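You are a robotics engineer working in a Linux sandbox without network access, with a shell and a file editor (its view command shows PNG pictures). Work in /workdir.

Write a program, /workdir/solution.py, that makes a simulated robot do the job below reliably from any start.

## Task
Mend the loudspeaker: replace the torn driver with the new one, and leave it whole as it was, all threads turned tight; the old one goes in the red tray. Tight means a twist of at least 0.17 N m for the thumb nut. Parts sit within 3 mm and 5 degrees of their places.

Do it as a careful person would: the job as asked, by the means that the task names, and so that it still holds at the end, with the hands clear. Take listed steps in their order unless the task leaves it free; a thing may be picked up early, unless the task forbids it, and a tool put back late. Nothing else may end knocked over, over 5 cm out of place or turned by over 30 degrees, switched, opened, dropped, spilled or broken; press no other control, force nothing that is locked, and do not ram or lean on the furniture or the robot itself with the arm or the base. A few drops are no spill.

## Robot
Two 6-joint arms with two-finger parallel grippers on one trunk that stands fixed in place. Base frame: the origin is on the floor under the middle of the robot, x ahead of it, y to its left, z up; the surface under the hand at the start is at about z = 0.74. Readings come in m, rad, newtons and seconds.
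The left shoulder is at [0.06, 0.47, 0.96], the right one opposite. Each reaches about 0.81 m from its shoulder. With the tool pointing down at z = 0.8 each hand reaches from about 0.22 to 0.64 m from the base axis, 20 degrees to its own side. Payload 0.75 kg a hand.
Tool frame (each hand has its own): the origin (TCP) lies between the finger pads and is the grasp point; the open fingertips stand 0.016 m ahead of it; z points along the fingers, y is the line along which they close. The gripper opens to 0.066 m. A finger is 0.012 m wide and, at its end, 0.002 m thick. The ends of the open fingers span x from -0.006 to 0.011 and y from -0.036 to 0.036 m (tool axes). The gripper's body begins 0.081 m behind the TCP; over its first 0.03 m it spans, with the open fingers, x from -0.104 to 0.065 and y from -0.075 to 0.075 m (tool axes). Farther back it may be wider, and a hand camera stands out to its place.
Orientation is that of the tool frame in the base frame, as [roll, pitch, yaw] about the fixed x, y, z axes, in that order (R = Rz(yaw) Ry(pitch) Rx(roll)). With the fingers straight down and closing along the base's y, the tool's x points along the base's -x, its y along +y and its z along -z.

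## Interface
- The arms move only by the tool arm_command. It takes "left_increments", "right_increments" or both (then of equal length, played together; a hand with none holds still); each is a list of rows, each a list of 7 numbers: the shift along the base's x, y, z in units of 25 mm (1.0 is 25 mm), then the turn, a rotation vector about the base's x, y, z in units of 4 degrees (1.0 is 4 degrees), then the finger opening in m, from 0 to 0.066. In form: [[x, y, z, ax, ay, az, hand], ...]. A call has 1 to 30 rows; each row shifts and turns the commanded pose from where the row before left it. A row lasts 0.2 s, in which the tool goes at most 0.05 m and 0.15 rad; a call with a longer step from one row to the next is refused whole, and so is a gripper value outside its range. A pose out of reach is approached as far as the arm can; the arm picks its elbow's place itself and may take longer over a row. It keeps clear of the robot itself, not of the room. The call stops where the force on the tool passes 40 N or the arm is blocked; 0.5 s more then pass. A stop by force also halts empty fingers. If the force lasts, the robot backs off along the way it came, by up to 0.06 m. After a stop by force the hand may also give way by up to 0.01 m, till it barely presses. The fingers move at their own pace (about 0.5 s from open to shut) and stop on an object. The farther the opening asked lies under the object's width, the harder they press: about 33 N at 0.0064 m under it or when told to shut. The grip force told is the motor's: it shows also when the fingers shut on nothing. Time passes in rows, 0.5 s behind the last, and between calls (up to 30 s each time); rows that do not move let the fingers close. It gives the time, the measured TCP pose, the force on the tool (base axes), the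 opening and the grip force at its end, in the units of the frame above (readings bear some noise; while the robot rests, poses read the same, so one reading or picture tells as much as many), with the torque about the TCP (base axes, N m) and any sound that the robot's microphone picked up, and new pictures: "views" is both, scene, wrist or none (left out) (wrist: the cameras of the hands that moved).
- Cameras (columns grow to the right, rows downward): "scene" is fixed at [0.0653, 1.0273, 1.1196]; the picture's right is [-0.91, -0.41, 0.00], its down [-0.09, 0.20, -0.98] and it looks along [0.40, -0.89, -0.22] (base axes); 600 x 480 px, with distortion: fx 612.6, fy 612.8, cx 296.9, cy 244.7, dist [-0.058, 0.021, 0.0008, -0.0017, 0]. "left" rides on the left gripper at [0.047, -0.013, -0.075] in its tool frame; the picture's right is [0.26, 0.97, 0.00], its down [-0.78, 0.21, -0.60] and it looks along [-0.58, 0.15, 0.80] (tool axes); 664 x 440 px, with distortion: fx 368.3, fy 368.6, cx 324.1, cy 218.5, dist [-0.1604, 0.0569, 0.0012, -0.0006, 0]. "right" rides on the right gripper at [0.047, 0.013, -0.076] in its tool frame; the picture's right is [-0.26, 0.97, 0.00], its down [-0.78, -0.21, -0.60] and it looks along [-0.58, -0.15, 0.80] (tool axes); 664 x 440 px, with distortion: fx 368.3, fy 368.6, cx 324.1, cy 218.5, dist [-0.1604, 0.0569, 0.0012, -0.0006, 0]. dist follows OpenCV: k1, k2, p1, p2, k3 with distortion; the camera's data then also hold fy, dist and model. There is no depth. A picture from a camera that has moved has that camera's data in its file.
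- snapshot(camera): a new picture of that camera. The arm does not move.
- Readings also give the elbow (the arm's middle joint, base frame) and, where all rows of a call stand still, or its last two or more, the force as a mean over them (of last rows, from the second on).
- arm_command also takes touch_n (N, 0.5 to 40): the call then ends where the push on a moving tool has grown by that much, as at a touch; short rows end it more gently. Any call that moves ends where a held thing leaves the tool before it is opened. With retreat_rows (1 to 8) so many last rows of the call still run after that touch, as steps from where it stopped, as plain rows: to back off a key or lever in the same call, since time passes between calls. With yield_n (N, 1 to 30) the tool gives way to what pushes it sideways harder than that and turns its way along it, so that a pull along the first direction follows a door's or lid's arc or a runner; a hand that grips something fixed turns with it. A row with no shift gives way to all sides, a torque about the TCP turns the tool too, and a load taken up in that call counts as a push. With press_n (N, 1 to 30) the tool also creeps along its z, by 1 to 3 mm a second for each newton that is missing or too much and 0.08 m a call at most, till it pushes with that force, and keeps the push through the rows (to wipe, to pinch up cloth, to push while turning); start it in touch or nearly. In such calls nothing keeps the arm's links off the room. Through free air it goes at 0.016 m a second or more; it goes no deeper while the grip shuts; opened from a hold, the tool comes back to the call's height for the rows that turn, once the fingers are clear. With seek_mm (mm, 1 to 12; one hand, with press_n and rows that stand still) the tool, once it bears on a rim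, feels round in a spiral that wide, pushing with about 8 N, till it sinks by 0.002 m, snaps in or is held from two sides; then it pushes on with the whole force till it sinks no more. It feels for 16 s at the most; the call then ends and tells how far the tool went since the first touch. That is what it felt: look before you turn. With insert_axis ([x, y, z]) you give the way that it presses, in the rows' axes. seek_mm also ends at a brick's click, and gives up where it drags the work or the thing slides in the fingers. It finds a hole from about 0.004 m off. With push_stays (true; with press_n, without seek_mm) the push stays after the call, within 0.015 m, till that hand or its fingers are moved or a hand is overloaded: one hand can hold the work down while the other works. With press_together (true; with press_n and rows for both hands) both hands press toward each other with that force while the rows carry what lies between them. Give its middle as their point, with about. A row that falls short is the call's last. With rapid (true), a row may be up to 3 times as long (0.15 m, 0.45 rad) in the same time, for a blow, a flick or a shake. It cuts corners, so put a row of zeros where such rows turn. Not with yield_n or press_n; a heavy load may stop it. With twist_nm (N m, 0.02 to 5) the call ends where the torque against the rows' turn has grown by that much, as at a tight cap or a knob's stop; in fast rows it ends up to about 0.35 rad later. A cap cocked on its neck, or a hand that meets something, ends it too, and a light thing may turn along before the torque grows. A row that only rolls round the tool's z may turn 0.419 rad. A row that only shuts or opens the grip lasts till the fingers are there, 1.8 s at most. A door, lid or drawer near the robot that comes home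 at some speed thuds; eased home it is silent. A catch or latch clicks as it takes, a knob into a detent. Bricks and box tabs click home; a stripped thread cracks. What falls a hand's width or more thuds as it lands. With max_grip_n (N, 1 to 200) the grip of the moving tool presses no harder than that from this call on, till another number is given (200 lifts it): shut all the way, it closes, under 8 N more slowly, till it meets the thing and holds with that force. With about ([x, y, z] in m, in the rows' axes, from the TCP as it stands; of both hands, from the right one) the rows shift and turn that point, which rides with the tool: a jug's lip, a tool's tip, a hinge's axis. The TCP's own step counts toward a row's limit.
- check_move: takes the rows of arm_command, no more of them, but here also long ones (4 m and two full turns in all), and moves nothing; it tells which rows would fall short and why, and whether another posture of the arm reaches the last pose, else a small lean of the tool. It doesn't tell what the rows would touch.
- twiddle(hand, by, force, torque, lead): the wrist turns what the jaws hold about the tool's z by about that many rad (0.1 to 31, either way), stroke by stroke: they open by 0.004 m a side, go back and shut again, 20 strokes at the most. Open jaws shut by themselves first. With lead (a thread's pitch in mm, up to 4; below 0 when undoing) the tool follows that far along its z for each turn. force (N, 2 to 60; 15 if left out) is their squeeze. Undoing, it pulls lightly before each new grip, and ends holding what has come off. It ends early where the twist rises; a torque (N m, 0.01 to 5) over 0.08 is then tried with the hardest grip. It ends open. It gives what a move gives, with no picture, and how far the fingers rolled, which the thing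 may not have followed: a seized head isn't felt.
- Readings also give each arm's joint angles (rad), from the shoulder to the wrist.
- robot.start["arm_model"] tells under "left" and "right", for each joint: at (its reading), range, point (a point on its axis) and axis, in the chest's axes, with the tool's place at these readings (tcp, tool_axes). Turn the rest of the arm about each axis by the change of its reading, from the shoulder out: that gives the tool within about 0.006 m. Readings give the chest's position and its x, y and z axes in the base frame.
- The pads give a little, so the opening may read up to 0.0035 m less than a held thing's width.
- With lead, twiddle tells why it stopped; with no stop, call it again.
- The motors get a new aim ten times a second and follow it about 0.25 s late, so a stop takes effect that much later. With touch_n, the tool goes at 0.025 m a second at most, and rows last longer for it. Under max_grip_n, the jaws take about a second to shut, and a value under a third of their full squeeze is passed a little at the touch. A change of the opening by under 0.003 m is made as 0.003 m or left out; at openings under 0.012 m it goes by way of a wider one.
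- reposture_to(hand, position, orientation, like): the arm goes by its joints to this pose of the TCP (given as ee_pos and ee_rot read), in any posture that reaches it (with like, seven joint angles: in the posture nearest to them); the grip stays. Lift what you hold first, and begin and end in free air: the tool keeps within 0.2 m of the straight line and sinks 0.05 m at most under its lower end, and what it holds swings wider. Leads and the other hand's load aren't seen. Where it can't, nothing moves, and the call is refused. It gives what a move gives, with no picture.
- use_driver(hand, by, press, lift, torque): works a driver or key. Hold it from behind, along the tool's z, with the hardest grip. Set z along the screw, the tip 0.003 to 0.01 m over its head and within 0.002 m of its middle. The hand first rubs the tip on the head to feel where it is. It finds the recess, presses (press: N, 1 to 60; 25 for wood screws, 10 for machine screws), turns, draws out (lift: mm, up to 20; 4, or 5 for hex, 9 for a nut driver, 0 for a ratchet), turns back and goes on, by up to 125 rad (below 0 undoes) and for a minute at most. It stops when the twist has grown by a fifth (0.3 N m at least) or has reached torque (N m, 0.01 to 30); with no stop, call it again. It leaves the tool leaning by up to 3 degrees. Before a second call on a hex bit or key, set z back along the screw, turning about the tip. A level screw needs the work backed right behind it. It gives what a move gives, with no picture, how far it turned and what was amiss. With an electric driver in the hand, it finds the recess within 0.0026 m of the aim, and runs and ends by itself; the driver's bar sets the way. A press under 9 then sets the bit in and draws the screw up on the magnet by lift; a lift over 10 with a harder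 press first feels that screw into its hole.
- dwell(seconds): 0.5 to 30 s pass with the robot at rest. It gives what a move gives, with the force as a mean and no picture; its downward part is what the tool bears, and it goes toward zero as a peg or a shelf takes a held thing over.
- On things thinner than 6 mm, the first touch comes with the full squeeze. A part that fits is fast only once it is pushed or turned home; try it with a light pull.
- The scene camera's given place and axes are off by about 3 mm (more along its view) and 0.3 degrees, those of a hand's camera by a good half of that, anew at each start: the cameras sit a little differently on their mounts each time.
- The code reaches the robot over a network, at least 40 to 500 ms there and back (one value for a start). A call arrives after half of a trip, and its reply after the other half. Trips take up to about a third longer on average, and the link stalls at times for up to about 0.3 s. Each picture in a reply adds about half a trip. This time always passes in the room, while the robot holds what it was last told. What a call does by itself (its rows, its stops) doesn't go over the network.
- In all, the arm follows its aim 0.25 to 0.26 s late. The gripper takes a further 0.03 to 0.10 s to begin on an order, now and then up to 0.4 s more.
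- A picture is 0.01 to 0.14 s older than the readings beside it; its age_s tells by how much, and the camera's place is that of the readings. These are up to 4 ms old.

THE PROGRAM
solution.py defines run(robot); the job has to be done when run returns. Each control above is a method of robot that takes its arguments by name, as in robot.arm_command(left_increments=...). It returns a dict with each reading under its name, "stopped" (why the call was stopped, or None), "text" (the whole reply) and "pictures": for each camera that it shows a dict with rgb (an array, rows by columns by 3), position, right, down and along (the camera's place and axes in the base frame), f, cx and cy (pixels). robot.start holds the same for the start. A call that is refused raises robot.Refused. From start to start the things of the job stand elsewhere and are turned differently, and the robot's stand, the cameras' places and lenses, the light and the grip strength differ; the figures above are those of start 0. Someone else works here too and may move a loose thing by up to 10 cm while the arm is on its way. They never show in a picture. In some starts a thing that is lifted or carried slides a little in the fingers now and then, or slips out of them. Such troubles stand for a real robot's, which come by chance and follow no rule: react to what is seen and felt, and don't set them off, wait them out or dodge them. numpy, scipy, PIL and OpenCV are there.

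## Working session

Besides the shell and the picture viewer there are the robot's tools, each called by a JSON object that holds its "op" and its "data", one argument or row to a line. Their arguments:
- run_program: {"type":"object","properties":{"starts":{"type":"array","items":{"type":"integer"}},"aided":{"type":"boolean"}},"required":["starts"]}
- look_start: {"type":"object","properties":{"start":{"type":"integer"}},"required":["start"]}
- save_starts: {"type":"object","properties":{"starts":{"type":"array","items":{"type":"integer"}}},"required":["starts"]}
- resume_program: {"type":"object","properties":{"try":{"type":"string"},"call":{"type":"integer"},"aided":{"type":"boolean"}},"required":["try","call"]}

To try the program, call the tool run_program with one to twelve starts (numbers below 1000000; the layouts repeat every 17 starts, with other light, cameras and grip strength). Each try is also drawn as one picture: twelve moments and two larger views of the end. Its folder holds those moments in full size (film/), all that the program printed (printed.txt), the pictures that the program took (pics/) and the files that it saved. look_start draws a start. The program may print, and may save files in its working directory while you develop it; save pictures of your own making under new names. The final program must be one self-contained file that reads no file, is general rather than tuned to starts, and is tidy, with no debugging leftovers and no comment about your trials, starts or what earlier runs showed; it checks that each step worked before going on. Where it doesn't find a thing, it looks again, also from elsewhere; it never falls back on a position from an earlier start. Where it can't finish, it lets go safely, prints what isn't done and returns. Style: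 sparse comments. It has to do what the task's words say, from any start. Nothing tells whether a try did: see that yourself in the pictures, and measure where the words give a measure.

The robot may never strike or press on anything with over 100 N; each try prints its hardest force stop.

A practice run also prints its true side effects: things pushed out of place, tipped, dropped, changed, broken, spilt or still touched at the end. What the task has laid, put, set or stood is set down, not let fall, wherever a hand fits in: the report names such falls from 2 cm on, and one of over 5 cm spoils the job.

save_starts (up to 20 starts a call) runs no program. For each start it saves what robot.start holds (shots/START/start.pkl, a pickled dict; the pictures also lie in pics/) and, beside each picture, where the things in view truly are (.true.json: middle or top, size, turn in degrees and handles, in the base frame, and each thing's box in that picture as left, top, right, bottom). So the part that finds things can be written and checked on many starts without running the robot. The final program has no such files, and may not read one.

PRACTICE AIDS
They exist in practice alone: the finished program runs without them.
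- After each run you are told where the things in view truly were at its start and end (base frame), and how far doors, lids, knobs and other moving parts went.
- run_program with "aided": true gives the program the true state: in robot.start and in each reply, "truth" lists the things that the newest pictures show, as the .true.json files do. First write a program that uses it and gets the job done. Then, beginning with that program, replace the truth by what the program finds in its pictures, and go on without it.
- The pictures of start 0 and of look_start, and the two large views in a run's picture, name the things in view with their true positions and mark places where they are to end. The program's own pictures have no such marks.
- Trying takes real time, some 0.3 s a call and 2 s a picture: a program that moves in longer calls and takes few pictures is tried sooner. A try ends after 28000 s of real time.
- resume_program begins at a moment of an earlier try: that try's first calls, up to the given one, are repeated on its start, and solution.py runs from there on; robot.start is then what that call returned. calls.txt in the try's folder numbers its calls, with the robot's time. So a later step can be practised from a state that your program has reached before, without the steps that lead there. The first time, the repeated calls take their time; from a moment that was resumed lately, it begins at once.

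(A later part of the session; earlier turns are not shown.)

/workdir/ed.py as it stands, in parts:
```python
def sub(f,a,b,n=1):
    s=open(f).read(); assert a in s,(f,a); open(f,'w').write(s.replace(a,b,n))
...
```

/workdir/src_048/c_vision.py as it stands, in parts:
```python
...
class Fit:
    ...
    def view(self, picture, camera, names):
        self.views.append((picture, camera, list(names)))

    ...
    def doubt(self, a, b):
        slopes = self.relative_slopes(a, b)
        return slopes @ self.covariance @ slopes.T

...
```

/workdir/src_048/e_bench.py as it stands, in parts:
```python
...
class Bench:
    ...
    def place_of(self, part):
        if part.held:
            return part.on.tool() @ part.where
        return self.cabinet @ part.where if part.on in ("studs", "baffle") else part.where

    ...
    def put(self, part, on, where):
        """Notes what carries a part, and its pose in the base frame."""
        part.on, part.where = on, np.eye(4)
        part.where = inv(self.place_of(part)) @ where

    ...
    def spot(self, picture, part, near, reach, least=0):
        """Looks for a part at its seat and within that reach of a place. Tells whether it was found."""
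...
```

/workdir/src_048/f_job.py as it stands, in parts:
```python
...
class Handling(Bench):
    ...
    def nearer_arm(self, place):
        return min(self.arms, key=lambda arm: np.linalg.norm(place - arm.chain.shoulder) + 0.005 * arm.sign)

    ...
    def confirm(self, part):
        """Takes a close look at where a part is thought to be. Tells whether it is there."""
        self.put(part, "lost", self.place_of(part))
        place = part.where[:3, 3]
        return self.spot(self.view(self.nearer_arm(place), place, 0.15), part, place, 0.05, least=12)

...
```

```bash
cd /workdir && sed -n 1,340p src/f_job.py
```

```text
# ---------------------------------------------------------------- moving the parts

CLEAR = (STUD_TOP + 15) * MM
ABOVE_ALL = 0.08
ROUND_ABOUT = [(0, 0), (-0.1, 0), (0, -0.17), (0, 0.17), (0.12, 0), (0, -0.35), (0, 0.35),
               (0.1, -0.27), (0.1, 0.27), (-0.12, -0.27), (-0.12, 0.27)]
TIPPED = 18 * DEG


class Handling(Bench):

    def __init__(self, robot):
        super().__init__(robot)
        self.working = None

    def nearer_arm(self, place):
        return min(self.arms, key=lambda arm: np.linalg.norm(place - arm.chain.shoulder) + 0.005 * arm.sign)

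    def rise(self, arm):
        """Lifts a hand straight up, till it is above all on the cabinet."""
        height = self.cabinet[2, 3] + ABOVE_ALL - arm.tool()[2, 3]
        if height > 0.008:
            arm.move(arm.within_reach(shifted(arm.tool(), Z * height), 13 * MM), pace=0.015)

    def rest(self, arm):
        self.rise(arm)
        arm.reposture(pose((0.27, 0.40 * arm.sign, 1.02), pointing(-0.3 * arm.sign)))

    def use(self, arm):
        """Gets the other hand out of the way."""
        if self.working is not arm:
            self.rest(self.arms[self.arms[0] is arm])
        self.working = arm

    def travel(self, arm, target, opening=None):
        """The reckoned command strays a little, so it is set anew before the arm stretches out."""
        arm.aim_known &= arm.chain.slack(arm.read) < arm.chain.slack(target) + 0.1
        arm.regain_aim()
        arm.move(target, opening, pace=0.035)

    def view(self, arm, place, distance):
        """A picture of a place from above, with that place clear of the fingers."""
        self.use(arm)
        self.rise(arm)
        point = apply(arm.mount(), unit(np.array([0, -0.25, 1])) * distance)
        lean = min(arm.lean_for(place, point, 0.04), 40 * DEG)
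        target = holding(place, pointing(arm.chain.azimuth(place), lean), point)
        target[2, 3] = max(target[2, 3], self.cabinet[2, 3] + ABOVE_ALL)
        self.travel(arm, arm.within_reach(target, 0.03), OPEN)
        return self.look(arm)

    def views_round(self, near):
        """Places on the table round a point, each with a picture of it."""
        for x, y in ROUND_ABOUT:
            place = np.array([near[0] + x, near[1] + y, self.table_height])
            yield place, self.view(self.nearer_arm(place), place, 0.3)

    def confirm(self, part):
        """Takes a close look at where a part is thought to be. Tells whether it is there."""
        self.put(part, "lost", self.place_of(part))
        place = part.where[:3, 3]
        return self.spot(self.view(self.nearer_arm(place), place, 0.15), part, place, 0.05, least=12)

    def search(self, part):
        """Looks for a part round its last place, from one side after the other."""
        self.put(part, "lost", self.place_of(part))
        near = np.r_[part.where[:2, 3], self.cabinet[2, 3]]
        views = self.views_round(near)
        if np.linalg.norm(near - self.cabinet[:3, 3]) < 0.12:
            views = chain([(near, self.view(self.nearer_arm(near), near, 0.17))], views)
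        for place, picture in views:
            if self.spot(picture, part, place, 0.2) and (part.on != "astray" or self.confirm(part)):
                return
        self.put(part, "lost", pose(near))
        raise Trouble(f"the {part.name} is not to be found")

    def search_cabinet(self):
        if not any(self.find_cabinet(picture, place, 0.13) for place, picture in self.views_round(self.cabinet[:3, 3])):
            raise Trouble("the loudspeaker is not to be found")

    def search_tray(self):
        pictures, views = [self.scene()], self.views_round(self.cabinet[:3, 3])
        self.find_tray(pictures)
        while self.tray.on == "lost":
            _, picture = next(views, (None, None))
            if picture is None:
                raise Trouble("the red tray is not to be found")
            pictures.insert(0, picture)
            self.find_tray(pictures)

    # ------------------------------------------------------------ choosing a grasp

    def route(self, part, where, on):
        """The poses by which a part leaves that place. A tipped part needs room to be turned over."""
        above = shifted(where, Z * (self.cabinet[2, 3] + CLEAR - apply(where, part.holes)[:, 2].min()))
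        if part.foot and on != "table":
            return [above, shifted(above, self.cabinet[:3, :3] @ [-0.035, 0, part.foot])]
        return [shifted(above, Z * (part.foot + 0.08 * (tilt_of(where) > TIPPED)))]

    def clearance(self, part, tool, opening):
        points = apply(tool, hand_points(opening))
        return min(points[:, 2].min() - self.table_height,
                   *(shape.gap(apply(inv(where), points)) for shape, where in self.things(but=part)))

    def best_end(self, arm, part, grasp, poses, on):
        """The cost and the pose of the best of the ways in which a part may be turned at one end of a carry."""
        options = []
        for turned in poses:
            tools = [p @ grasp for p in [turned, *self.route(part, turned, on)]]
            slack = min(map(arm.chain.slack, tools)) / MM
            if slack > 7:
                off = wrap(heading_of(tools[0]) - arm.chain.azimuth(turned[:3, 3]))
                load = max(arm.chain.load(tool, part.foot > 0) for tool in tools)
                bend = min(map(arm.chain.bend, np.linspace(*tools[:2], 4))) / DEG
                strain = 0.3 * max(35 - slack, 0) + 5 * max(15 - slack, 0) + 400 * max(load - EASY_LOAD, 0)
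                options.append((3 * off ** 2 + strain + 0.1 * max(28 - bend, 0) ** 2, turned))
        best = np.inf, None
        for cost, turned in sorted(options, key=lambda option: option[0]):
            if cost < best[0]:
                gap = self.clearance(part, turned @ grasp, part.width + 0.012)
                if gap > -MM and (on != "astray" or arm.allows(turned @ grasp)):
                    best = min(best, (cost + 8 * max(6 - gap / MM, 0), turned), key=lambda option: option[0])
        return best

    def best_goal(self, arm, part, grasp, goal, on):
        yaws = np.arange(0, 360, 180 if on == "studs" and not part.round else 15) * DEG
        return self.best_end(arm, part, grasp, [pose(goal[:3, 3], turn(Z * yaw) @ goal[:3, :3]) for yaw in yaws], on)

    def choose_grasp(self, arm, part, goal, on):
        """The cost of the best carry with that arm, the tool's pose on the part, and the part's pose at first."""
        source = self.stance(part)
        poses = [source @ level((0, 0, 0), yaw * DEG) for yaw in range(0, 360, 15 if part.round else 180)]
        tipped = round(tilt_of(source) / (90 * DEG)) * 90
        pad = PAD + Z * 3 * MM * (tipped == 180)
        best = np.inf, None, None
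        for lean in sorted(range(-50 if tipped else 0, 54, 2), key=abs):
            for heading in part.headings * -arm.sign if abs(lean) < best[0] else []:
                grasp = holding(part.hold, pointing(heading, (tipped + lean) * DEG), pad)
                cost, turned = self.best_end(arm, part, grasp, poses, part.on)
                cost += abs(lean) + (10 * abs(heading) if on == "studs" else 0)
                if cost < best[0]:
                    cost += self.best_goal(arm, part, grasp, goal, on)[0]
                    best = min(best, (cost, grasp, turned), key=lambda option: option[0])
        return best

    # ------------------------------------------------------------ picking and placing

    def stance(self, part, like=None):
        """Where the part stands, counted as turned about its own axis like another pose."""
        place = self.place_of(part)
        if tilt_of(place) < (5 * DEG if part.on == "astray" else 2 * TIPPED):
            place = level(place[:3, 3], yaw_of(place))
        by = 0 if like is None else yaw_of(inv(place) @ like)
        return place @ level((0, 0, 0), by if part.round else by - wrap(by, np.pi))

    def watch(self, arm, part):
        picture = self.look(arm)
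        if part.on is not arm:
            if not part.seen:
                raise Trouble(f"the {part.name} is not where it should be")
        elif not arm.holds(part):
            raise Trouble(f"the {part.name} has left the fingers")
        elif part.share < 0.5:
            sure, _, where = self.seek(picture, part, self.place_of(part), SLID)
            if sure > max(part.share + 0.1, 0.4):
                self.put(part, arm, where)

    def seize(self, arm, part, grasp, like):
        above = self.route(part, self.stance(part, like), part.on)[0]
        self.travel(arm, above @ grasp, part.width + 0.016)
        if above[2, 3] - self.place_of(part)[2, 3] > 0.07:
            self.look(arm)
            self.travel(arm, shifted(self.stance(part, like) @ grasp, Z * 0.035))
        self.watch(arm, part)
        target = self.stance(part, like) @ grasp
        arm.settle(shifted(target, Z * (arm.tool()[2, 3] - target[2, 3])), PAD, (2, 2, 2, 2, 2, 10), tries=3)
        arm.opening = part.width + 0.012
        if not arm.sink(target, short=1.5 * MM) and arm.miss(target)[0][2] < -5 * MM:
            raise Trouble(f"the fingers were held up above the {part.name}")
        arm.settle(target, PAD, (1.5, 1.5, 1.5, 1.3, 1.3, 2.5), tries=4)
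        arm.grip(0.0)
        if not arm.holds(part):
            raise Trouble(f"the fingers missed the {part.name}")

    def pick(self, arm, part, grasp, like):
        self.seize(arm, part, grasp, like)
        on, source = part.on, self.stance(part, like)
        if on == "table" and part.store is None:
            part.store = source
        self.put(part, arm, source)
        part.where[1, 3] -= apply(part.where, part.hold)[1]
        arm.laden = part.foot > 0
        self.lift(arm, part, source, on)

    def lift(self, arm, part, source, on):
        above, *onward = self.route(part, source, on)
        for _ in range(5):
            if on == "studs" or on == "astray" and not part.round:
                arm.climb(self.tool_for(part, above), part.where[:3, 3])
                self.jostled()
            else:
                arm.move(self.tool_for(part, above), pace=0.02)
            self.watch(arm, part)
            if (apply(above, part.holes) - apply(self.place_of(part), part.holes))[:, 2].max() < 6 * MM:
                break
        else:
            raise Trouble(f"the {part.name} would not come free")
        for where in onward:
            arm.move(self.tool_for(part, where))

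    def bring(self, arm, part, goal, on):
        for where in self.route(part, goal, on)[::-1]:
            self.travel(arm, self.tool_for(part, where))
        self.watch(arm, part)

    def tool_for(self, part, where):
        """The tool's pose that puts the held part there. The turn of a round part about its axis doesn't count."""
        grasp = inv(part.where)
        return where @ level((0, 0, 0), -heading_of(grasp) * part.round) @ grasp

    def let_go(self, arm, part, on):
        self.put(part, on, self.place_of(part))
        arm.laden = False
        arm.grip(part.width + 0.012)
        self.jostled()

    def withdraw(self, arm, part):
        height = self.cabinet[2, 3] + CLEAR - self.place_of(part)[2, 3]
        arm.move(shifted(arm.tool(), Z * (0.04 if height > 0.07 else height)), pace=0.012)
        if part.on != "astray":
            self.watch(arm, part)
        self.rise(arm)

    def set_down(self, part, on, place, axes):
        arm, goal = part.on, pose(place[:3, 3], axes)
        if on != "baffle":
            self.travel(arm, shifted(self.tool_for(part, goal), Z * 0.02))
        short = 0.6 * MM if on == "baffle" else -12 * MM
        if arm.sink(self.tool_for(part, goal), part.where[:3, 3], short) and on != "baffle":
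            raise Trouble(f"there is nothing under the {part.name}")
        self.let_go(arm, part, on)
        self.withdraw(arm, part)

    def height_of(self, part):
        """How high the highest of the part's holes is above the baffle."""
        return apply(inv(self.cabinet) @ self.place_of(part), part.holes)[:, 2].max()

    def slip_on(self, part, axes, end):
        """Puts a held part over the studs, lowers it to that height and lets go."""
        arm = part.on

        def at(height):
            return self.tool_for(part, pose(apply(self.cabinet, np.r_[part.seat[:2, 3], height]), axes))

        def entered():
            return self.height_of(part) < (STUD_TOP - 2.5) * MM

        turns = (1.5, 1.5, 5) if part.round else (1, 1, 0.4)
        for _ in range(6):
            point = part.where[:3, 3]
            arm.settle(at(CLEAR), point, (*turns, 2, 2, 5), tries=3)
            arm.sink(at(STUD_TOP * MM), point, 6 * MM, (*turns, 1.2, 1.2, 1.5))
            self.watch(arm, part)
            point = part.where[:3, 3]
            over = shifted(at(STUD_TOP * MM), arm.rise()[1] * 4 * MM)
            for _ in range(6):
                if entered() or arm.settle(over, point, (*turns, 0.7, 0.7, 3), tries=1):
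                    break
            for depth in 4 * MM, 8 * MM:
                free = arm.sink(at(STUD_TOP * MM), point, -depth, (*turns, 0.9, 0.9, 1.5))
                self.jostled()
                self.watch(arm, part)
                if entered() or not free:
                    break
            if entered():
                break
            arm.climb(at(CLEAR), part.where[:3, 3])
            self.watch(arm, part)
        else:
            raise Trouble(f"the {part.name} would not go over the studs")
        arm.sink(at(end), part.where[:3, 3], 0.6 * MM, None)
        self.let_go(arm, part, "studs")

    def best_carry(self, part, goal, on, arms=None):
        nearer = self.nearer_arm((self.place_of(part) + goal)[:3, 3] / 2)
        options = [(*self.choose_grasp(arm, part, goal, on), arm) for arm in arms or self.arms]
        return min(options, key=lambda option: option[0] + 3 * (option[3] is not nearer))

    def fetch(self, part, on, place, arms=None):
        """Brings a part above a place, which a function gives in the base frame. Gives its axes there."""
        if not part.held:
            cost, grasp, like, arm = self.best_carry(part, place(), on, arms)
            if cost == np.inf:
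                raise Trouble(f"the {part.name} is out of reach")
            self.use(arm)
            self.pick(arm, part, grasp, like)
        goal = self.best_goal(part.on, part, self.tool_for(part, np.eye(4)), place(), on)[1]
        if goal is None:
            raise Trouble(f"the {part.name} cannot be brought to its place")
        self.bring(part.on, part, goal, on)
        return goal[:3, :3]


# ---------------------------------------------------------------- the job

THREAD, PITCH = 6.3 * MM, 1 * MM
TIGHT = 0.31
ATTEMPTS = 8
HARD_CARRY = 100
AROUND_NUT, NUT_GRIP = 36 * MM, 11 * MM
ON_AXIS = np.array([0, 0, 11]) * MM
SPOTS = np.array([(-52, 67), (-70, 28), (38, 70), (69, 38)]) * MM


class Job(Handling):

    def nut_arm(self, nut):
        return self.nearer_arm((self.cabinet @ nut.seat)[:3, 3])

    def turns_from_seat(self, nut):
        return (nut.where[2, 3] - nut.seat[2, 3]) / PITCH

    def turned(self, nut, by):
        nut.where[2, 3] = np.clip(nut.where[2, 3] - by / (2 * np.pi) * PITCH, nut.seat[2, 3], nut.seat[2, 3] + THREAD)
        self.jostled()

    def on_nut(self, arm, nut, above=0.0):
        """The tool's pose round a nut, in the middle of a stroke."""
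        centre = apply(self.cabinet, nut.seat[:3, 3]) + Z * (NUT_GRIP + 0.25 * PITCH * self.turns_from_seat(nut))
        heading, lean = arm.chain.azimuth(centre), arm.lean_for(centre, ON_AXIS, 20 * MM)
        if lean > 25 * DEG:
            raise Trouble(f"the {nut.name} is out of reach")
        outward = np.interp(lean, [0, 12 * DEG], [0.5 * MM, 1.6 * MM]) - 0.4 * above
        return holding(centre + turn(Z * heading) @ [outward, 0, above], pointing(heading, lean), ON_AXIS)

    def swing(self, arm, nut):
        """How far the wrist may roll either way: the pads of a leaning hand turn askew as it rolls."""
        lean = np.arccos(-self.on_nut(arm, nut)[2, 2].clip(-1, 1))
```

```bash
cd /workdir && sed -n 341,660p src/f_job.py
```

```text
        return np.arcsin(min(5 * DEG / (lean + 1e-6), 0.86))

    def reach_nut(self, arm, nut):
        self.use(arm)
        if np.linalg.norm(arm.miss(self.on_nut(arm, nut))[0]) > 0.012:
            self.travel(arm, self.on_nut(arm, nut, 0.05), 0.04)
            self.watch(arm, nut)
            self.travel(arm, self.on_nut(arm, nut, 0.018))
            self.watch(arm, nut)
            arm.move(self.on_nut(arm, nut), pace=0.01)
            self.watch(arm, nut)

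    def wind_to(self, arm, nut, angle):
        """Centres the open fingers on a nut, with the wrist rolled to that angle."""
        target = self.on_nut(arm, nut)
        if np.linalg.norm(arm.miss(target, ON_AXIS)[0][:2]) > 7 * MM:
            raise Trouble(f"the fingers are off the {nut.name}")
        arm.regain_aim()
        if abs(angle - arm.q[5]) > 0.1:
            arm.rows(arm.rolled(angle - arm.q[5], arm.eased()))
        target = target @ level((0, 0, 0), yaw_of(inv(target) @ arm.tool()))
        limits = np.array([3, 3, 5, 1.4, 1.4, 2.6 + 0.25 * self.turns_from_seat(nut)])
        for leeway in 1, 1.2, 1.4, 1.4:
            if leeway > 1 or np.linalg.norm(arm.miss(target)[1]) > 2.5 * DEG:
                arm.move(target, pace=0.01)
            if arm.settle(target, ON_AXIS, limits * leeway, tries=3):
                return
        raise Trouble(f"the fingers would not settle round the {nut.name}")

    def spin(self, arm, nut, by):
        """Turns a nut toward that angle, clockwise, by as many strokes as fit in one call. Gives the turns made."""
        swing = self.swing(arm, nut)
        half = np.clip(by / 2, -swing, swing)
        self.wind_to(arm, nut, -half)
        start = arm.eased(high=-arm.miss(self.on_nut(arm, nut), ON_AXIS)[0][2])
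        there = arm.rolled(2 * half, start)
        aims = [start] * 2 + there + there[-1:] + arm.rolled(-2 * half, there[-1])
        shut = 0.0 if by < 0 and self.turns_from_seat(nut) < 0.4 else nut.width - 4 * MM
        openings = [AROUND_NUT] + [shut] * (1 + len(there)) + [AROUND_NUT] * (1 + len(there))
        count = min(30 // len(aims), round(by / half / 2))
        arm.rows(aims * count, openings * count)
        self.turned(nut, 2 * half * count)
        self.watch(arm, nut)
        return abs(half) * count / np.pi

    def undo(self, nut):
        arm = self.nut_arm(nut)
        self.reach_nut(arm, nut)
        near_top = 0.0
        for _ in range(50):
            high = self.turns_from_seat(nut) > 4.7
            near_top += high * self.spin(arm, nut, -2 * np.pi)
            if high and near_top > 2.3:
                self.wind_to(arm, nut, 0)
                return self.rise(arm)
        raise Trouble(f"the {nut.name} would not come off")

    def tighten(self, arm, nut):
        """One slow stroke, feeling the twist at each step. Tells whether the full twist was reached."""
        swing = self.swing(arm, nut)
        self.wind_to(arm, nut, -swing)
        arm.grip(0.0)
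        twists, tight = [0.08] * 5, False
        while not tight and arm.holds(nut) and arm.q[5] < swing + np.interp(twists[-1], [0.08, 0.2], [0, 0.3]):
            step = np.interp(twists[-1], [0.06, 0.1, TIGHT - 0.03, TIGHT + 0.03], [0.25, 0.16, 0.06, 0.01])
            arm.rows(arm.rolled(step, arm.aim))
            twists.append(arm.torque[2])
            tight = np.mean(twists[-2:]) > TIGHT or np.mean(twists[-5:]) > TIGHT - 0.05
        arm.grip(AROUND_NUT)
        self.turned(nut, arm.q[5] + swing)
        self.watch(arm, nut)
        return tight

    def do_up(self, nut):
        arm = self.nut_arm(nut)
        self.reach_nut(arm, nut)
        for _ in range(50):
            left = self.turns_from_seat(nut) - 0.45
            if left > 0.1:
                self.spin(arm, nut, left * 2 * np.pi)
            elif self.tighten(arm, nut) and self.turns_from_seat(nut) < 0.8:
                return self.rise(arm)
        raise Trouble(f"the {nut.name} would not turn tight")

    # ------------------------------------------------------------ the steps

    def survey(self):
        start = self.robot.start
        scene = Picture(start["pictures"]["scene"])
        unsure = [arm for arm in self.arms if not arm.calibrate_mount(start)]
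        if self.find_cabinet(scene, self.cabinet[:3, 3], 0.25):
            pictures = [self.look(arm, arm.picture(start)) for arm in self.arms]
        else:
            self.search_cabinet()
            pictures = [self.look(self.working)]
        self.find_tray(pictures + [scene])
        if not any(self.spot(p, self.new, p.camera[:3, 3] + 0.15 * X, 0.3) for p in pictures[::-1]):
            self.put(self.new, "lost", self.cabinet)
        for arm in unsure:
            self.rest(arm)
            arm.calibrate_mount(self.robot.snapshot(camera=arm.side))
        self.inspect_cabinet()

    def inspect_cabinet(self):
        """The cabinet is square: only a close view tells surely which way its studs stand."""
        middle = self.cabinet[:3, 3]
        if not self.find_cabinet(self.view(self.nearer_arm(middle), middle, 0.22), middle, 0.02):
            self.search_cabinet()
        self.look(self.working)

    def free_spot(self, arm):
        """A spot for a nut or a sleeve on the baffle, on that hand's side if one is free there."""
        others = [other.where[:3, 3] for other in self.parts if other.on == "baffle"]
        spots = [np.array([x, y * side, 0]) for side in (arm.sign, -arm.sign) for x, y in SPOTS]
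        return next(pose(spot) for spot in spots if all(np.linalg.norm(spot - other) > 0.035 for other in others))

    def park(self, part):
        arm = part.on if part.held else self.nearer_arm(self.place_of(part)[:3, 3])
        spot = self.free_spot(arm)
        axes = self.fetch(part, "baffle", lambda: self.cabinet @ spot, None if part.on == "astray" else [arm])
        self.set_down(part, "baffle", self.cabinet @ spot, axes)

    def stand_up(self, part):
        """Sets a fallen nut so nearly upright that it drops on its foot. Where one turn won't do, on its side."""
        spot = self.free_spot(self.nearer_arm(self.place_of(part)[:3, 3]))
        for goal in (spot @ part.tipped(tilt * DEG) for tilt in (20, 55, 90)):
            if self.best_carry(part, self.cabinet @ goal, "astray")[0] < np.inf:
                axes = self.fetch(part, "astray", lambda: self.cabinet @ goal)
                self.set_down(part, "astray", self.cabinet @ goal, axes)
                return self.search(part)
        raise Trouble(f"the {part.name} is out of reach")

    def put_aside(self, part, arms=None):
        """Stands a part at its store, its place on the table."""
        self.set_down(part, "table", part.store, self.fetch(part, "table", lambda: part.store, arms))

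    def bare_spot(self, arm, part, places, cost):
        """Views places on the table till a spot shows at which the cost, a function of the free room, is finite."""
        away = np.abs(MAP - self.cabinet[:3, 3])
        row = (away[..., 0] < 0.1) & (away[..., 1] < 0.6)
        pictures = []
        for x, y in places:
            pictures.append(self.view(arm, np.array([x, y, self.table_height]), 0.38))
            costs = cost(free_room(pictures, self.table_height, row))
            if costs.min() < np.inf:
                return pose(MAP.reshape(-1, 3)[costs.argmin()] + Z * (self.table_height + part.foot))

    def spot_aside(self, arm, part):
        middle, out = self.cabinet[:3, 3], arm.chain.distances(MAP)
        near = np.where((out > 0.24) & (out < 0.5), 0.2 * np.abs(MAP - middle).sum(2), np.inf)
        places = [(middle[0] - 0.03, middle[1] + aside * arm.sign) for aside in (0.48, 0.3, 0.62)]
        return self.bare_spot(arm, part, places, lambda room: np.where(room > 0.095, near - room.clip(0, 0.13), np.inf))

    def spot_between(self, arm, part):
        far = np.maximum(*(each.chain.distances(MAP) for each in self.arms))
        beside = np.linalg.norm((np.abs(apply(inv(self.cabinet), MAP)[..., :2]) - CABINET_HALF).clip(0), axis=2)
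        cost = np.where((far < 0.65) & (beside > 0.08), far - 0.5 * beside, np.inf)
        places = [(self.cabinet[0, 3] - 0.1, y * arm.sign) for y in (0.05, -0.05, 0.15)]
        return self.bare_spot(arm, part, places, lambda room: np.where(room > 0.04, cost - 0.5 * room, np.inf))

    def take_off_nut(self, nut):
        if nut.on == "studs":
            self.undo(nut)
        if nut.on != "baffle":
            self.park(nut)

    def take_off_sleeve(self, sleeve):
        if sleeve.on != "baffle":
            self.park(sleeve)

    def take_off_guard(self, guard):
        first = self.nearer_arm(self.cabinet[:3, 3] - 0.02 * Y)
        for arm in sorted(self.arms, key=lambda arm: arm is not first):
            if guard.store is None:
                guard.store = self.spot_aside(arm, guard)
        if guard.store is None:
            raise Trouble("there is no room on the table for the guard")
        if guard.on != "table":
            self.put_aside(guard, [self.nearer_arm(guard.store[:3, 3])])

    def tray_place(self):
        return pose(np.r_[self.tray.where[:2, 3], self.table_height + TRAY_FLOOR + self.torn.foot])

    def hand_over(self, torn):
        """Where no arm can bear the torn driver all the way, one stands it on the table for the other."""
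        self.search_tray()
        if torn.held or self.best_carry(torn, self.tray_place(), "table")[0] > HARD_CARRY:
            if torn.store is None:
                torn.store = self.spot_between(self.nearer_arm(self.tray.where[:3, 3]), torn)
            if torn.store is not None:
                self.put_aside(torn)

    def in_tray(self, part):
        place = apply(inv(self.tray.where), self.place_of(part)[:3, 3])
        return part.on == "table" and (np.abs(place[:2]) < TRAY_SIZE / 2 - 0.045).all()

    def discard(self, torn):
        if not self.in_tray(torn):
            axes = self.fetch(torn, "table", self.tray_place)
            if self.find_tray([self.scene()]):
                axes = self.fetch(torn, "table", self.tray_place)
            self.set_down(torn, "table", self.tray_place(), axes)
            self.find_tray([self.scene()])
        if not self.in_tray(torn):
            raise Trouble("the torn driver is not in the tray")

    def seated(self, part):
        return part.on == "studs" and np.linalg.norm(part.where[:3, 3] - part.seat[:3, 3]) < 2.5 * MM

    def put_on(self, part):
        if not self.seated(part):
            self.slip_on(part, self.fetch(part, "studs", lambda: self.cabinet @ part.seat), part.seat[2, 3])
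            self.withdraw(self.working, part)
        if not self.seated(part):
            raise Trouble(f"the {part.name} is not seated")

    def screw_on(self, nut):
        if nut.on != "studs":
            start = shifted(nut.seat, Z * THREAD)
            self.slip_on(nut, self.fetch(nut, "studs", lambda: self.cabinet @ start), start[2, 3])
        self.do_up(nut)

    def recover(self, part):
        """Gets the hand clear and finds out where the part has got to."""
        arm, place = self.working, self.place_of(part)
        if part.on is arm and arm.holds(part):
            over_seat = np.linalg.norm((place - self.cabinet @ part.seat)[:2, 3]) < 0.015
            return self.lift(arm, part, self.stance(part), "studs" if over_seat else "table")
        self.put(part, "lost", place)
        arm.laden = False
        arm.grip(part.width + 0.012)
        self.rise(arm)
        self.look(arm)
        if not self.cabinet_seen and np.linalg.norm(place[:3, 3] - self.cabinet[:3, 3]) < 0.15:
            self.search_cabinet()
            self.look(self.working)
        self.search(part)
        for _ in range(4):
            if tilt_of(self.place_of(part)) < 2 * TIPPED:
                return
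            self.stand_up(part)
        raise Trouble(f"the {part.name} would not stand up")

    def can_wait(self, step, part):
        """A nut that has fallen in under the guard is fetched once that is off."""
        return step == self.take_off_nut and part.on in ("lost", "astray") and self.guard.on == "studs"

    def insist(self, step, part):
        for attempt in range(ATTEMPTS):
            try:
                if attempt or part.on in ("lost", "astray"):
                    self.recover(part)
                return step(part)
            except (Trouble, np.linalg.LinAlgError) as trouble:
                if attempt == ATTEMPTS - 1:
                    raise
                print(f"Trying again, as {trouble}")
                if attempt and self.can_wait(step, part):
                    return

    def empty_hand(self, part):
        """Sets a held part down: in its usual place if that can be done, else right where it is."""
        arm = part.on
        with suppress(Trouble):
            self.recover(part)
            (self.park if part.round else self.discard if part is self.torn else self.put_aside)(part)
        if part.held:
            with suppress(Trouble):
                arm.rows([shifted(arm.aim, -0.25 * Z)], touch_n=10)
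            self.let_go(arm, part, "lost")

    def stand_clear(self):
        for part in self.parts:
            with suppress(Trouble):
                if part.held:
                    self.empty_hand(part)
        for arm in self.arms:
            for _ in range(3):
                with suppress(Trouble):
                    self.rest(arm)
                    break

    def steps(self):
        plan = [("take off", self.take_off_nut, self.nuts), ("take off", self.take_off_guard, [self.guard]),
                ("gather", self.take_off_nut, self.nuts), ("take off", self.take_off_sleeve, self.sleeves),
                ("reach", self.hand_over, [self.torn]), ("discard", self.discard, [self.torn]),
                ("put on", self.put_on, [self.new, *self.sleeves[::-1], self.guard]),
                ("screw on", self.screw_on, self.nuts[::-1])]
        return [(f"{words} the {part.name}", step, part) for words, step, parts in plan for part in parts]


def run(robot):
    job = Job(robot)
    left = job.steps()
    try:
        job.survey()
        while left:
            job.insist(*left[0][1:])
            left.pop(0)
        print("The loudspeaker is mended and the torn driver is in the red tray.")
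    except Exception as trouble:
        print(f"Stopped, as {trouble}. Not done: {', '.join(words for words, _, _ in left)}.")
    if job.working:
        job.stand_clear()
```

```bash
cd /workdir && cat ed.py build.py v/sol_rec.py v/sol_all.py v/sol_drop.py && cat harness.py
```

```text
def sub(f,a,b,n=1):
    s=open(f).read(); assert a in s,(f,a); open(f,'w').write(s.replace(a,b,n))
def between(f,a,b,new):
    s=open(f).read(); i=s.index(a); j=s.index(b,i) if b else len(s); open(f,'w').write(s[:i]+new+s[j:])
A,B,C,D,E,J=['src/'+n for n in('a_geom.py','b_shapes.py','c_vision.py','d_arm.py','e_bench.py','f_job.py')]
import glob
def build():
    return ''.join(open(f).read() for f in sorted(glob.glob('/workdir/src/*.py')))
if __name__=='__main__':
    open('/workdir/lib.py','w').write(build())
import sys; sys.path.insert(0,'/workdir')
from harness import *
def run(robot):
    lib.ATTEMPTS=3
    rec,b=resume_any(robot,'04[4-9]_start*/ck_drop*.pkl')
    part=next(p for p in b.parts if p.held); b.put(part,'lost',b.place_of(part))
    idx=[i for i,s in enumerate(b.steps()) if s[2] is part]
    first=idx[-1] if b.torn.on=='table' else idx[0]
    lib.Job.stand_clear=lambda s: None
    go(rec,b,first,first)
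import sys; sys.path.insert(0,'/workdir')
from harness import *
def run(robot): go(*begin(robot))
import sys; sys.path.insert(0,'/workdir')
from harness import *
def run(robot):
    lib.ATTEMPTS=3
    rec,b=begin(robot)
    inject(rec,b,lambda part,on: 0.35 if part in b.nuts and on=='studs' else 0.6)
    go(rec,b)
import sys, pickle, time, os, traceback
sys.path.insert(0,'/workdir')
import lib
from viz import *
LOG=open('log.txt','w')
def say(*a): print(*a,file=LOG,flush=True)
def both(*a): say('PRINT',*a); print(*a)
lib.print=both
class Rec:
    """records the replies; pictures go to PNG"""
    def __init__(s,robot): s.r=robot; s.start=robot.start; s.Refused=robot.Refused; s.n=0; s.wall={}; s.t0=time.time(); s.f=open('rec.pkl','wb'); s.dump('start',{},robot.start); s.truth=robot.start.get('truth',[]); s.known={}
    def dump(s,name,k,r):
        r=dict(r); r['pictures']={c:dict(p,rgb=cv2.imencode('.png',p['rgb'])[1]) for c,p in r.get('pictures',{}).items()}
        pickle.dump((name,k,r),s.f); s.f.flush()
    def __getattr__(s,name):
        def call(**k):
            t0=time.time(); r=getattr(s.r,name)(**k); s.wall[name]=s.wall.get(name,0)+time.time()-t0; s.n+=1; s.dump(name,k,r); s.last=r
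            if r.get('truth'): s.truth=r['truth']
            h=k.get('hand') or next((x[:-11] for x in k if x.endswith('_increments')),None)
            if h and name!='check_move':
                opt={a:b for a,b in k.items() if not a.endswith('increments') and a not in('views','hand','position','orientation','like')}
                rows=np.array(k.get(h+'_increments',[[0]*7])); d=rows.sum(0)
                extra=[l for l in r['text'].split('\n') if not l.startswith(('time_s','left_','right_','chest','left joints','right joints','truth'))]
                say(f"  #{s.n} t{r['time_s']:.0f} {name[:4]} {h[0]} n{len(rows)} d{(d[:3]*25).round(1)} r{np.linalg.norm(d[3:6])*4:.0f} {opt or ''} -> {(np.array(r[h+'_ee_pos'])*1000).round(1)} F{np.round(r.get(h+'_mean force',r[h+'_ft_force']),1)} T{r[h+'_ft_torque']} w{r[h+'_gripper_width']*1000:.1f} g{r[h+'_grasp_force']:.0f}",*extra)
            return r
        return call
    def show(s,*names):
        for t in s.truth:
            if 'centre' in t and any(n in t['name'] for n in names): say('     TRUTH',t['name'],t['centre'],t['yaw'],t['tilt'])
def hook(rec):
    os.makedirs('ov',exist_ok=True); old=lib.Bench.look; solve=lib.Fit.solve; last=[None]
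    def keep(self,*a): last[0]=self; return solve(self,*a)
    lib.Fit.solve=keep
    def look(self,arm,*a,**k):
        c0=inv(arm.camera())@self.cabinet; t=time.time()
        p=old(self,arm,*a,**k); f=last[0]
        cv2.imwrite(f'ov/{rec.n:04d}.jpg',overlay(f,scale=1.5))
        say(f'  look #{rec.n} {arm.side[0]} {time.time()-t:.1f}s cab {f.share("cabinet"):.2f}/{f.support["cabinet"][1]:.0f} jump',f6(inv(c0)@inv(arm.camera())@self.cabinet),' '.join(f'{p.name[0]}{p.name.split()[-1][0]}:{p.share:.2f}/{p.sought:.0f}' for p in self.parts if p.sought>0),*[f'turns {self.turns_from_seat(p):.2f}' for p in self.nuts if p.on=='studs' and p.sought>100],*[f'\n      held {p.name} '+f6(p.where@pose(axes=DOWN))+' in cab '+f6(inv(self.cabinet)@self.place_of(p)) for p in self.parts if p.on is arm])
        return p
    lib.Bench.look=look
    oldk=lib.Bench.seek
    def seek(self,picture,part,where,doubt):
        r=oldk(self,picture,part,where,doubt); r[0]>.4 and say(f'    seek #{rec.n}',part.name,'%.2f %.0f'%r[:2],f6(r[2]),'tilt %.0f'%(tilt_of(r[2])/DEG),'moved',f6(inv(where)@r[2])); return r
    lib.Bench.seek=seek
    oldg=lib.Job.choose_grasp
    def choose(self,arm,part,*a):
        t=time.time(); c,g,y=oldg(self,arm,part,*a)
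        if g is not None:
            s=y
            say(f'--- grasp {part.name} {arm.side} cost {c:.0f} lean {tilt_of(g@pose(axes=DOWN))/DEG:.0f} rel {heading_of(g)/DEG:.0f} heading {heading_of(s@g)/DEG:.0f} gap',round(self.clearance(part,s@g,part.width+.012)/MM,1),'slack %.0f load %.2f'%(arm.chain.slack(s@g)/MM,arm.chain.load(s@g,part.foot>0)),f'{time.time()-t:.1f}s')
        return c,g,y
    lib.Job.choose_grasp=choose
    olds=lib.Arm.sink
    def sink(self,target,point=PAD,*a,**k):
        say('    sink from',(self.miss(target,point)[0]/MM).round(1)); r=olds(self,target,point,*a,**k); say('    sink',r,(self.miss(target,point)[0]/MM).round(1)); return r
    lib.Arm.sink=sink
    oldm=lib.Arm.move
    def move(self,target,*a,**k):
        q0=self.q; oldm(self,target,*a,**k); s,r=self.miss(target); A=turn(Z*self.chain.azimuth(target[:3,3]))
        say('      miss',(s@A/MM).round(1),(r@A/DEG).round(1),'dq',((self.q-q0)*1000).round(),'lag',((self.chain.solve(self.aim,self.q)-self.q)*1000).round(),'slack %.0f load %.2f'%(self.chain.slack(self.read)/MM,self.chain.load(self.read,self.laden)))
    lib.Arm.move=move
    oldc=lib.Arm.correct
    def correct(self,target,point,limits):
        q0=self.q; a0=self.chain.solve(self.aim,q0); e0=self.errors(target,point,[1]*6)[0]; oldc(self,target,point,limits); e=self.errors(target,point,[1]*6)[0]; a=self.chain.solve(self.aim,q0)
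        say('      corr',e0.round(1),'>',e.round(1),'cmd',((a-a0)*1000).round(),'got',((self.q-q0)*1000).round(),'lag',((a-self.q)*1000).round())
    lib.Arm.correct=correct
    oldt=lib.Job.spin
    def spin(self,arm,nut,by):
        t=self.turns_from_seat(nut); c=self.cabinet; r=oldt(self,arm,nut,by); say('    spin %.2f -> %.2f miss'%(t,self.turns_from_seat(nut)),(arm.miss(self.on_nut(arm,nut),ON_AXIS*Z)[0]@turn(Z*arm.chain.azimuth(arm.read[:3,3]))/MM).round(1),'lean %.1f slack %.0f swing %.2f cab'%(np.arccos(-arm.tool()[2,2])/DEG,arm.chain.slack(arm.read)/MM,self.swing(arm,nut)),(six_of(inv(c)@self.cabinet)[[3,4,2]]/[MM,MM,DEG]).round(1)); return r
    lib.Job.spin=spin
    oldr=lib.Job.recover
    def recover(self,part):
        try: oldr(self,part)
        finally: say('RECOVER',part.name,part.on if isinstance(part.on,str) else 'held',f6(self.place_of(part)),'tilt %.0f'%(tilt_of(self.place_of(part))/DEG)); rec.show('cab',part.name.split()[-1])
    lib.Job.recover=recover
def checkpoint(rec,b,name):
    for o in [b]+b.arms: o.robot=None
    pickle.dump((rec.n,b),open(f'ck_{name}.pkl','wb'))
    for o in [b]+b.arms: o.robot=rec
    say(f'=== CHECKPOINT {name} at call {rec.n}, wall {time.time()-rec.t0:.0f}',{k:round(v) for k,v in rec.wall.items()})
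def resume(robot,path):
    rec=Rec(robot); hook(rec); rec.n,b=pickle.load(open('/workdir/runs/'+path,'rb'))
    for o in [b]+b.arms: o.robot=rec
    for a in b.arms:
        if a.side+'_ee_pos' in robot.start: assert np.abs(a.read[:3,3]-robot.start[a.side+'_ee_pos']).max()<.004,('wrong call; want',rec.n)
    import types; new=Job(types.SimpleNamespace(start=pickle.load(open('/workdir/shots/0/start.pkl','rb')))); b.cabinet_shape=new.cabinet_shape
    for p,q in zip(b.parts,new.parts):
        for k,v in vars(q).items():
            if k not in vars(p) or k in('shape','hold','width','foot','holes','headings'): setattr(p,k,v)
    for a,c in zip(b.arms,new.arms): a.chain.upper,a.chain.fore=c.chain.upper,c.chain.fore
    for k,v in vars(new).items():
        if k not in vars(b): setattr(b,k,v)
    return rec,b
def begin(robot):
    rec=Rec(robot); hook(rec); b=Job(rec); b.survey(); rec.show('cab','new','tray')
    for p in b.new,b.tray: say('  found',p.name,p.on,f6(p.where))
    return rec,b
def go(rec,b,first=0,last=99):
    for i,(_,step,part) in list(enumerate(b.steps()))[first:last+1]:
        say('=====',i,step.__name__,part.name)
        try: b.insist(step,part)
        except Trouble as t: both('TROUBLE in',i,step.__name__,part.name,t); rec.show('nut','cab','sleeve','guard','driver'); b.stand_clear(); return
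        except Exception: both('CRASH',traceback.format_exc()); return
        rec.show('cab',part.name.split()[-1],*['tray']*(part is b.torn)); checkpoint(rec,b,str(i))
    b.stand_clear()
    both('DONE')
def resume_any(robot,pattern):
    import glob
    def off(p):
        n,b=pickle.load(open(p,'rb'))
        return max(np.abs(a.read[:3,3]-robot.start[a.side+'_ee_pos']).max() for a in b.arms)+abs(max(a.reply['time_s'] for a in b.arms)-robot.start['time_s'])*1e-4
    best=min(glob.glob('/workdir/runs/'+pattern),key=off); say('resume',best)
    return resume(robot,best[len('/workdir/runs/'):])
def inject(rec,b,chance,seed=None):
    """practice only: opens the fingers at a random moment of a carry"""
    rng=np.random.default_rng(seed if seed is not None else int(abs(rec.start['left_ee_pos'][0]+rec.start['right_ee_rot'][1])*1e7)%100000)
    st={'left':None,'done':set()}; ol=lib.Job.lift; oc=lib.Arm.call; os_=lib.Job.fetch
    def lift(self,arm,part,source,on):
        key=(part.name,on)
        if key not in st['done']:
            st['done'].add(key)
            if rng.random()<chance(part,on):
                top=self.route(part,source,on)[0][2,3]-source[2,3]
                st.update(left=rng.uniform(0.015,top+0.015 if rng.random()<.7 else top+.06),part=part,on=on); st['d']=st['left']
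        return ol(self,arm,part,source,on)
    def call(self,control,**k):
        if st['left'] is not None and control=='arm_command' and st['part'].on is self:
            rows=np.array(k[self.side+'_increments']); d=np.cumsum(np.linalg.norm(rows[:,:3],axis=1)*.025*(np.arange(len(rows))>0))
            hit=np.flatnonzero(d>st['left'])
            if len(hit):
                i=hit[0]; rows=np.vstack([rows,np.zeros((2,7))])[:i+2]; rows[i:,6]=st['part'].width+.008; st['left']=None
                z0=b.place_of(st['part'])[2,3]; k[self.side+'_increments']=rows.tolist(); oc(self,control,**k); self.lose_aim(); self.opening=rows[-1,6]
                self.take(rec.dwell(seconds=1.5)); T=[]
                for c in self.side,'scene': T+=rec.snapshot(camera=c).get('truth',[])
                word=st['part'].name.split()[-1]; seen=set()
                for t in T:
                    if 'centre' in t and word in t['name'] and tuple(t['centre']) not in seen:
                        seen.add(tuple(t['centre'])); p=apply(inv(b.cabinet),np.array(t['centre']))
                        say('DROP',st['part'].name,'from',st['on'],'at %.0f'%(st['d']/MM),'call',rec.n,'|',t['name'],(p/MM).round(),'tilt',t['tilt'])
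                checkpoint(rec,b,'drop%d'%rec.n)
                raise Trouble('a practice drop')
            st['left']-=d[-1]
        return oc(self,control,**k)
    def fetch(self,*a):
        try: return os_(self,*a)
        finally: st['left']=None
    lib.Job.lift,lib.Arm.call,lib.Job.fetch=lift,call,fetch
```

```bash
cd /workdir && python3 - <<'E'
from ed import *
sub(J,'''    def confirm(self, part):
        """Takes a close look at where a part is thought to be. Tells whether it is there."""
        self.put(part, "lost", self.place_of(part))
        place = part.where[:3, 3]
        return self.spot(self.view(self.nearer_arm(place), place, 0.15), part, place, 0.05, least=12)
''','''    def confirm(self, part, first):
        """Takes a close look at where a first picture hints at a part. Tells whether either one leaves no doubt."""
        self.put(part, "lost", self.place_of(part))
        place = part.where[:3, 3]
        close = self.view(self.nearer_arm(place), place, 0.15)
        return any(self.spot(picture, part, place, 0.05, least=12) for picture in (close, first))
''')
sub(J,'self.confirm(part)):','self.confirm(part, picture)):')
E
python3 build.py && cp v/sol_rec.py solution.py && ls runs | tail -20
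```

```text
043_start43
043_start44
043_start45
043_start46
044_start47
044_start48
044_start49
044_start50
044_start51
044_start52
044_start53
044_start54
044_start55
044_start56
044_start57
044_start58
045_start48
046_start48
047_start49
048_start56
```

{"op": "resume_program", "data": {
  "try": "044_start56",
  "call": 60,
  "aided": true
}}

```text
start 56: the program ran to its end; ended at 408 s after 48 calls; force stops 0; side effects: none; picture: runs/049_start56/film.png
truly, at the start (base frame, m): new driver middle [0.397, -0.36, 0.774], turned -41.0 degrees; spacer sleeve middle [0.41, 0.017, 0.865], turned -90.0 degrees; spacer sleeve middle [0.41, -0.117, 0.865], turned -90.0 degrees; speaker guard middle [0.41, -0.05, 0.885], turned -90.0 degrees; thumb nut middle [0.41, 0.017, 0.888], turned -90.0 degrees; thumb nut middle [0.41, -0.117, 0.888], turned -90.0 degrees; torn driver middle [0.41, -0.05, 0.836], turned -90.0 degrees; red tray top [0.376, 0.216, 0.745], turned -79.0 degrees; loudspeaker cabinet middle [0.41, -0.05, 0.816], turned -90.0 degrees; red tray middle [0.376, 0.216, 0.754], turned -79.0 degrees; loudspeaker leaflet middle [0.636, 0.334, 0.873], turned -83.0 degrees
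truly, at the end (base frame, m): new driver middle [0.397, -0.36, 0.774], turned -41.0 degrees; spacer sleeve middle [0.418, 0.021, 0.865], turned -93.0 degrees; spacer sleeve middle [0.41, -0.113, 0.865], turned -93.0 degrees; speaker guard middle [0.414, -0.046, 0.885], turned -93.0 degrees; thumb nut middle [0.479, 0.294, 0.753], turned -70.0 degrees; thumb nut middle [0.41, -0.113, 0.888], turned -93.0 degrees; torn driver middle [0.414, -0.046, 0.836], turned -93.0 degrees; red tray top [0.376, 0.216, 0.745], turned -79.0 degrees; red tray middle [0.376, 0.216, 0.754], turned -79.0 degrees; loudspeaker leaflet middle [0.636, 0.334, 0.873], turned -83.0 degrees; loudspeaker cabinet middle [0.414, -0.046, 0.816], turned -93.0 degrees
Trying again, as the left nut is not where it should be
Trying again, as the left nut is not where it should be
DONE
```

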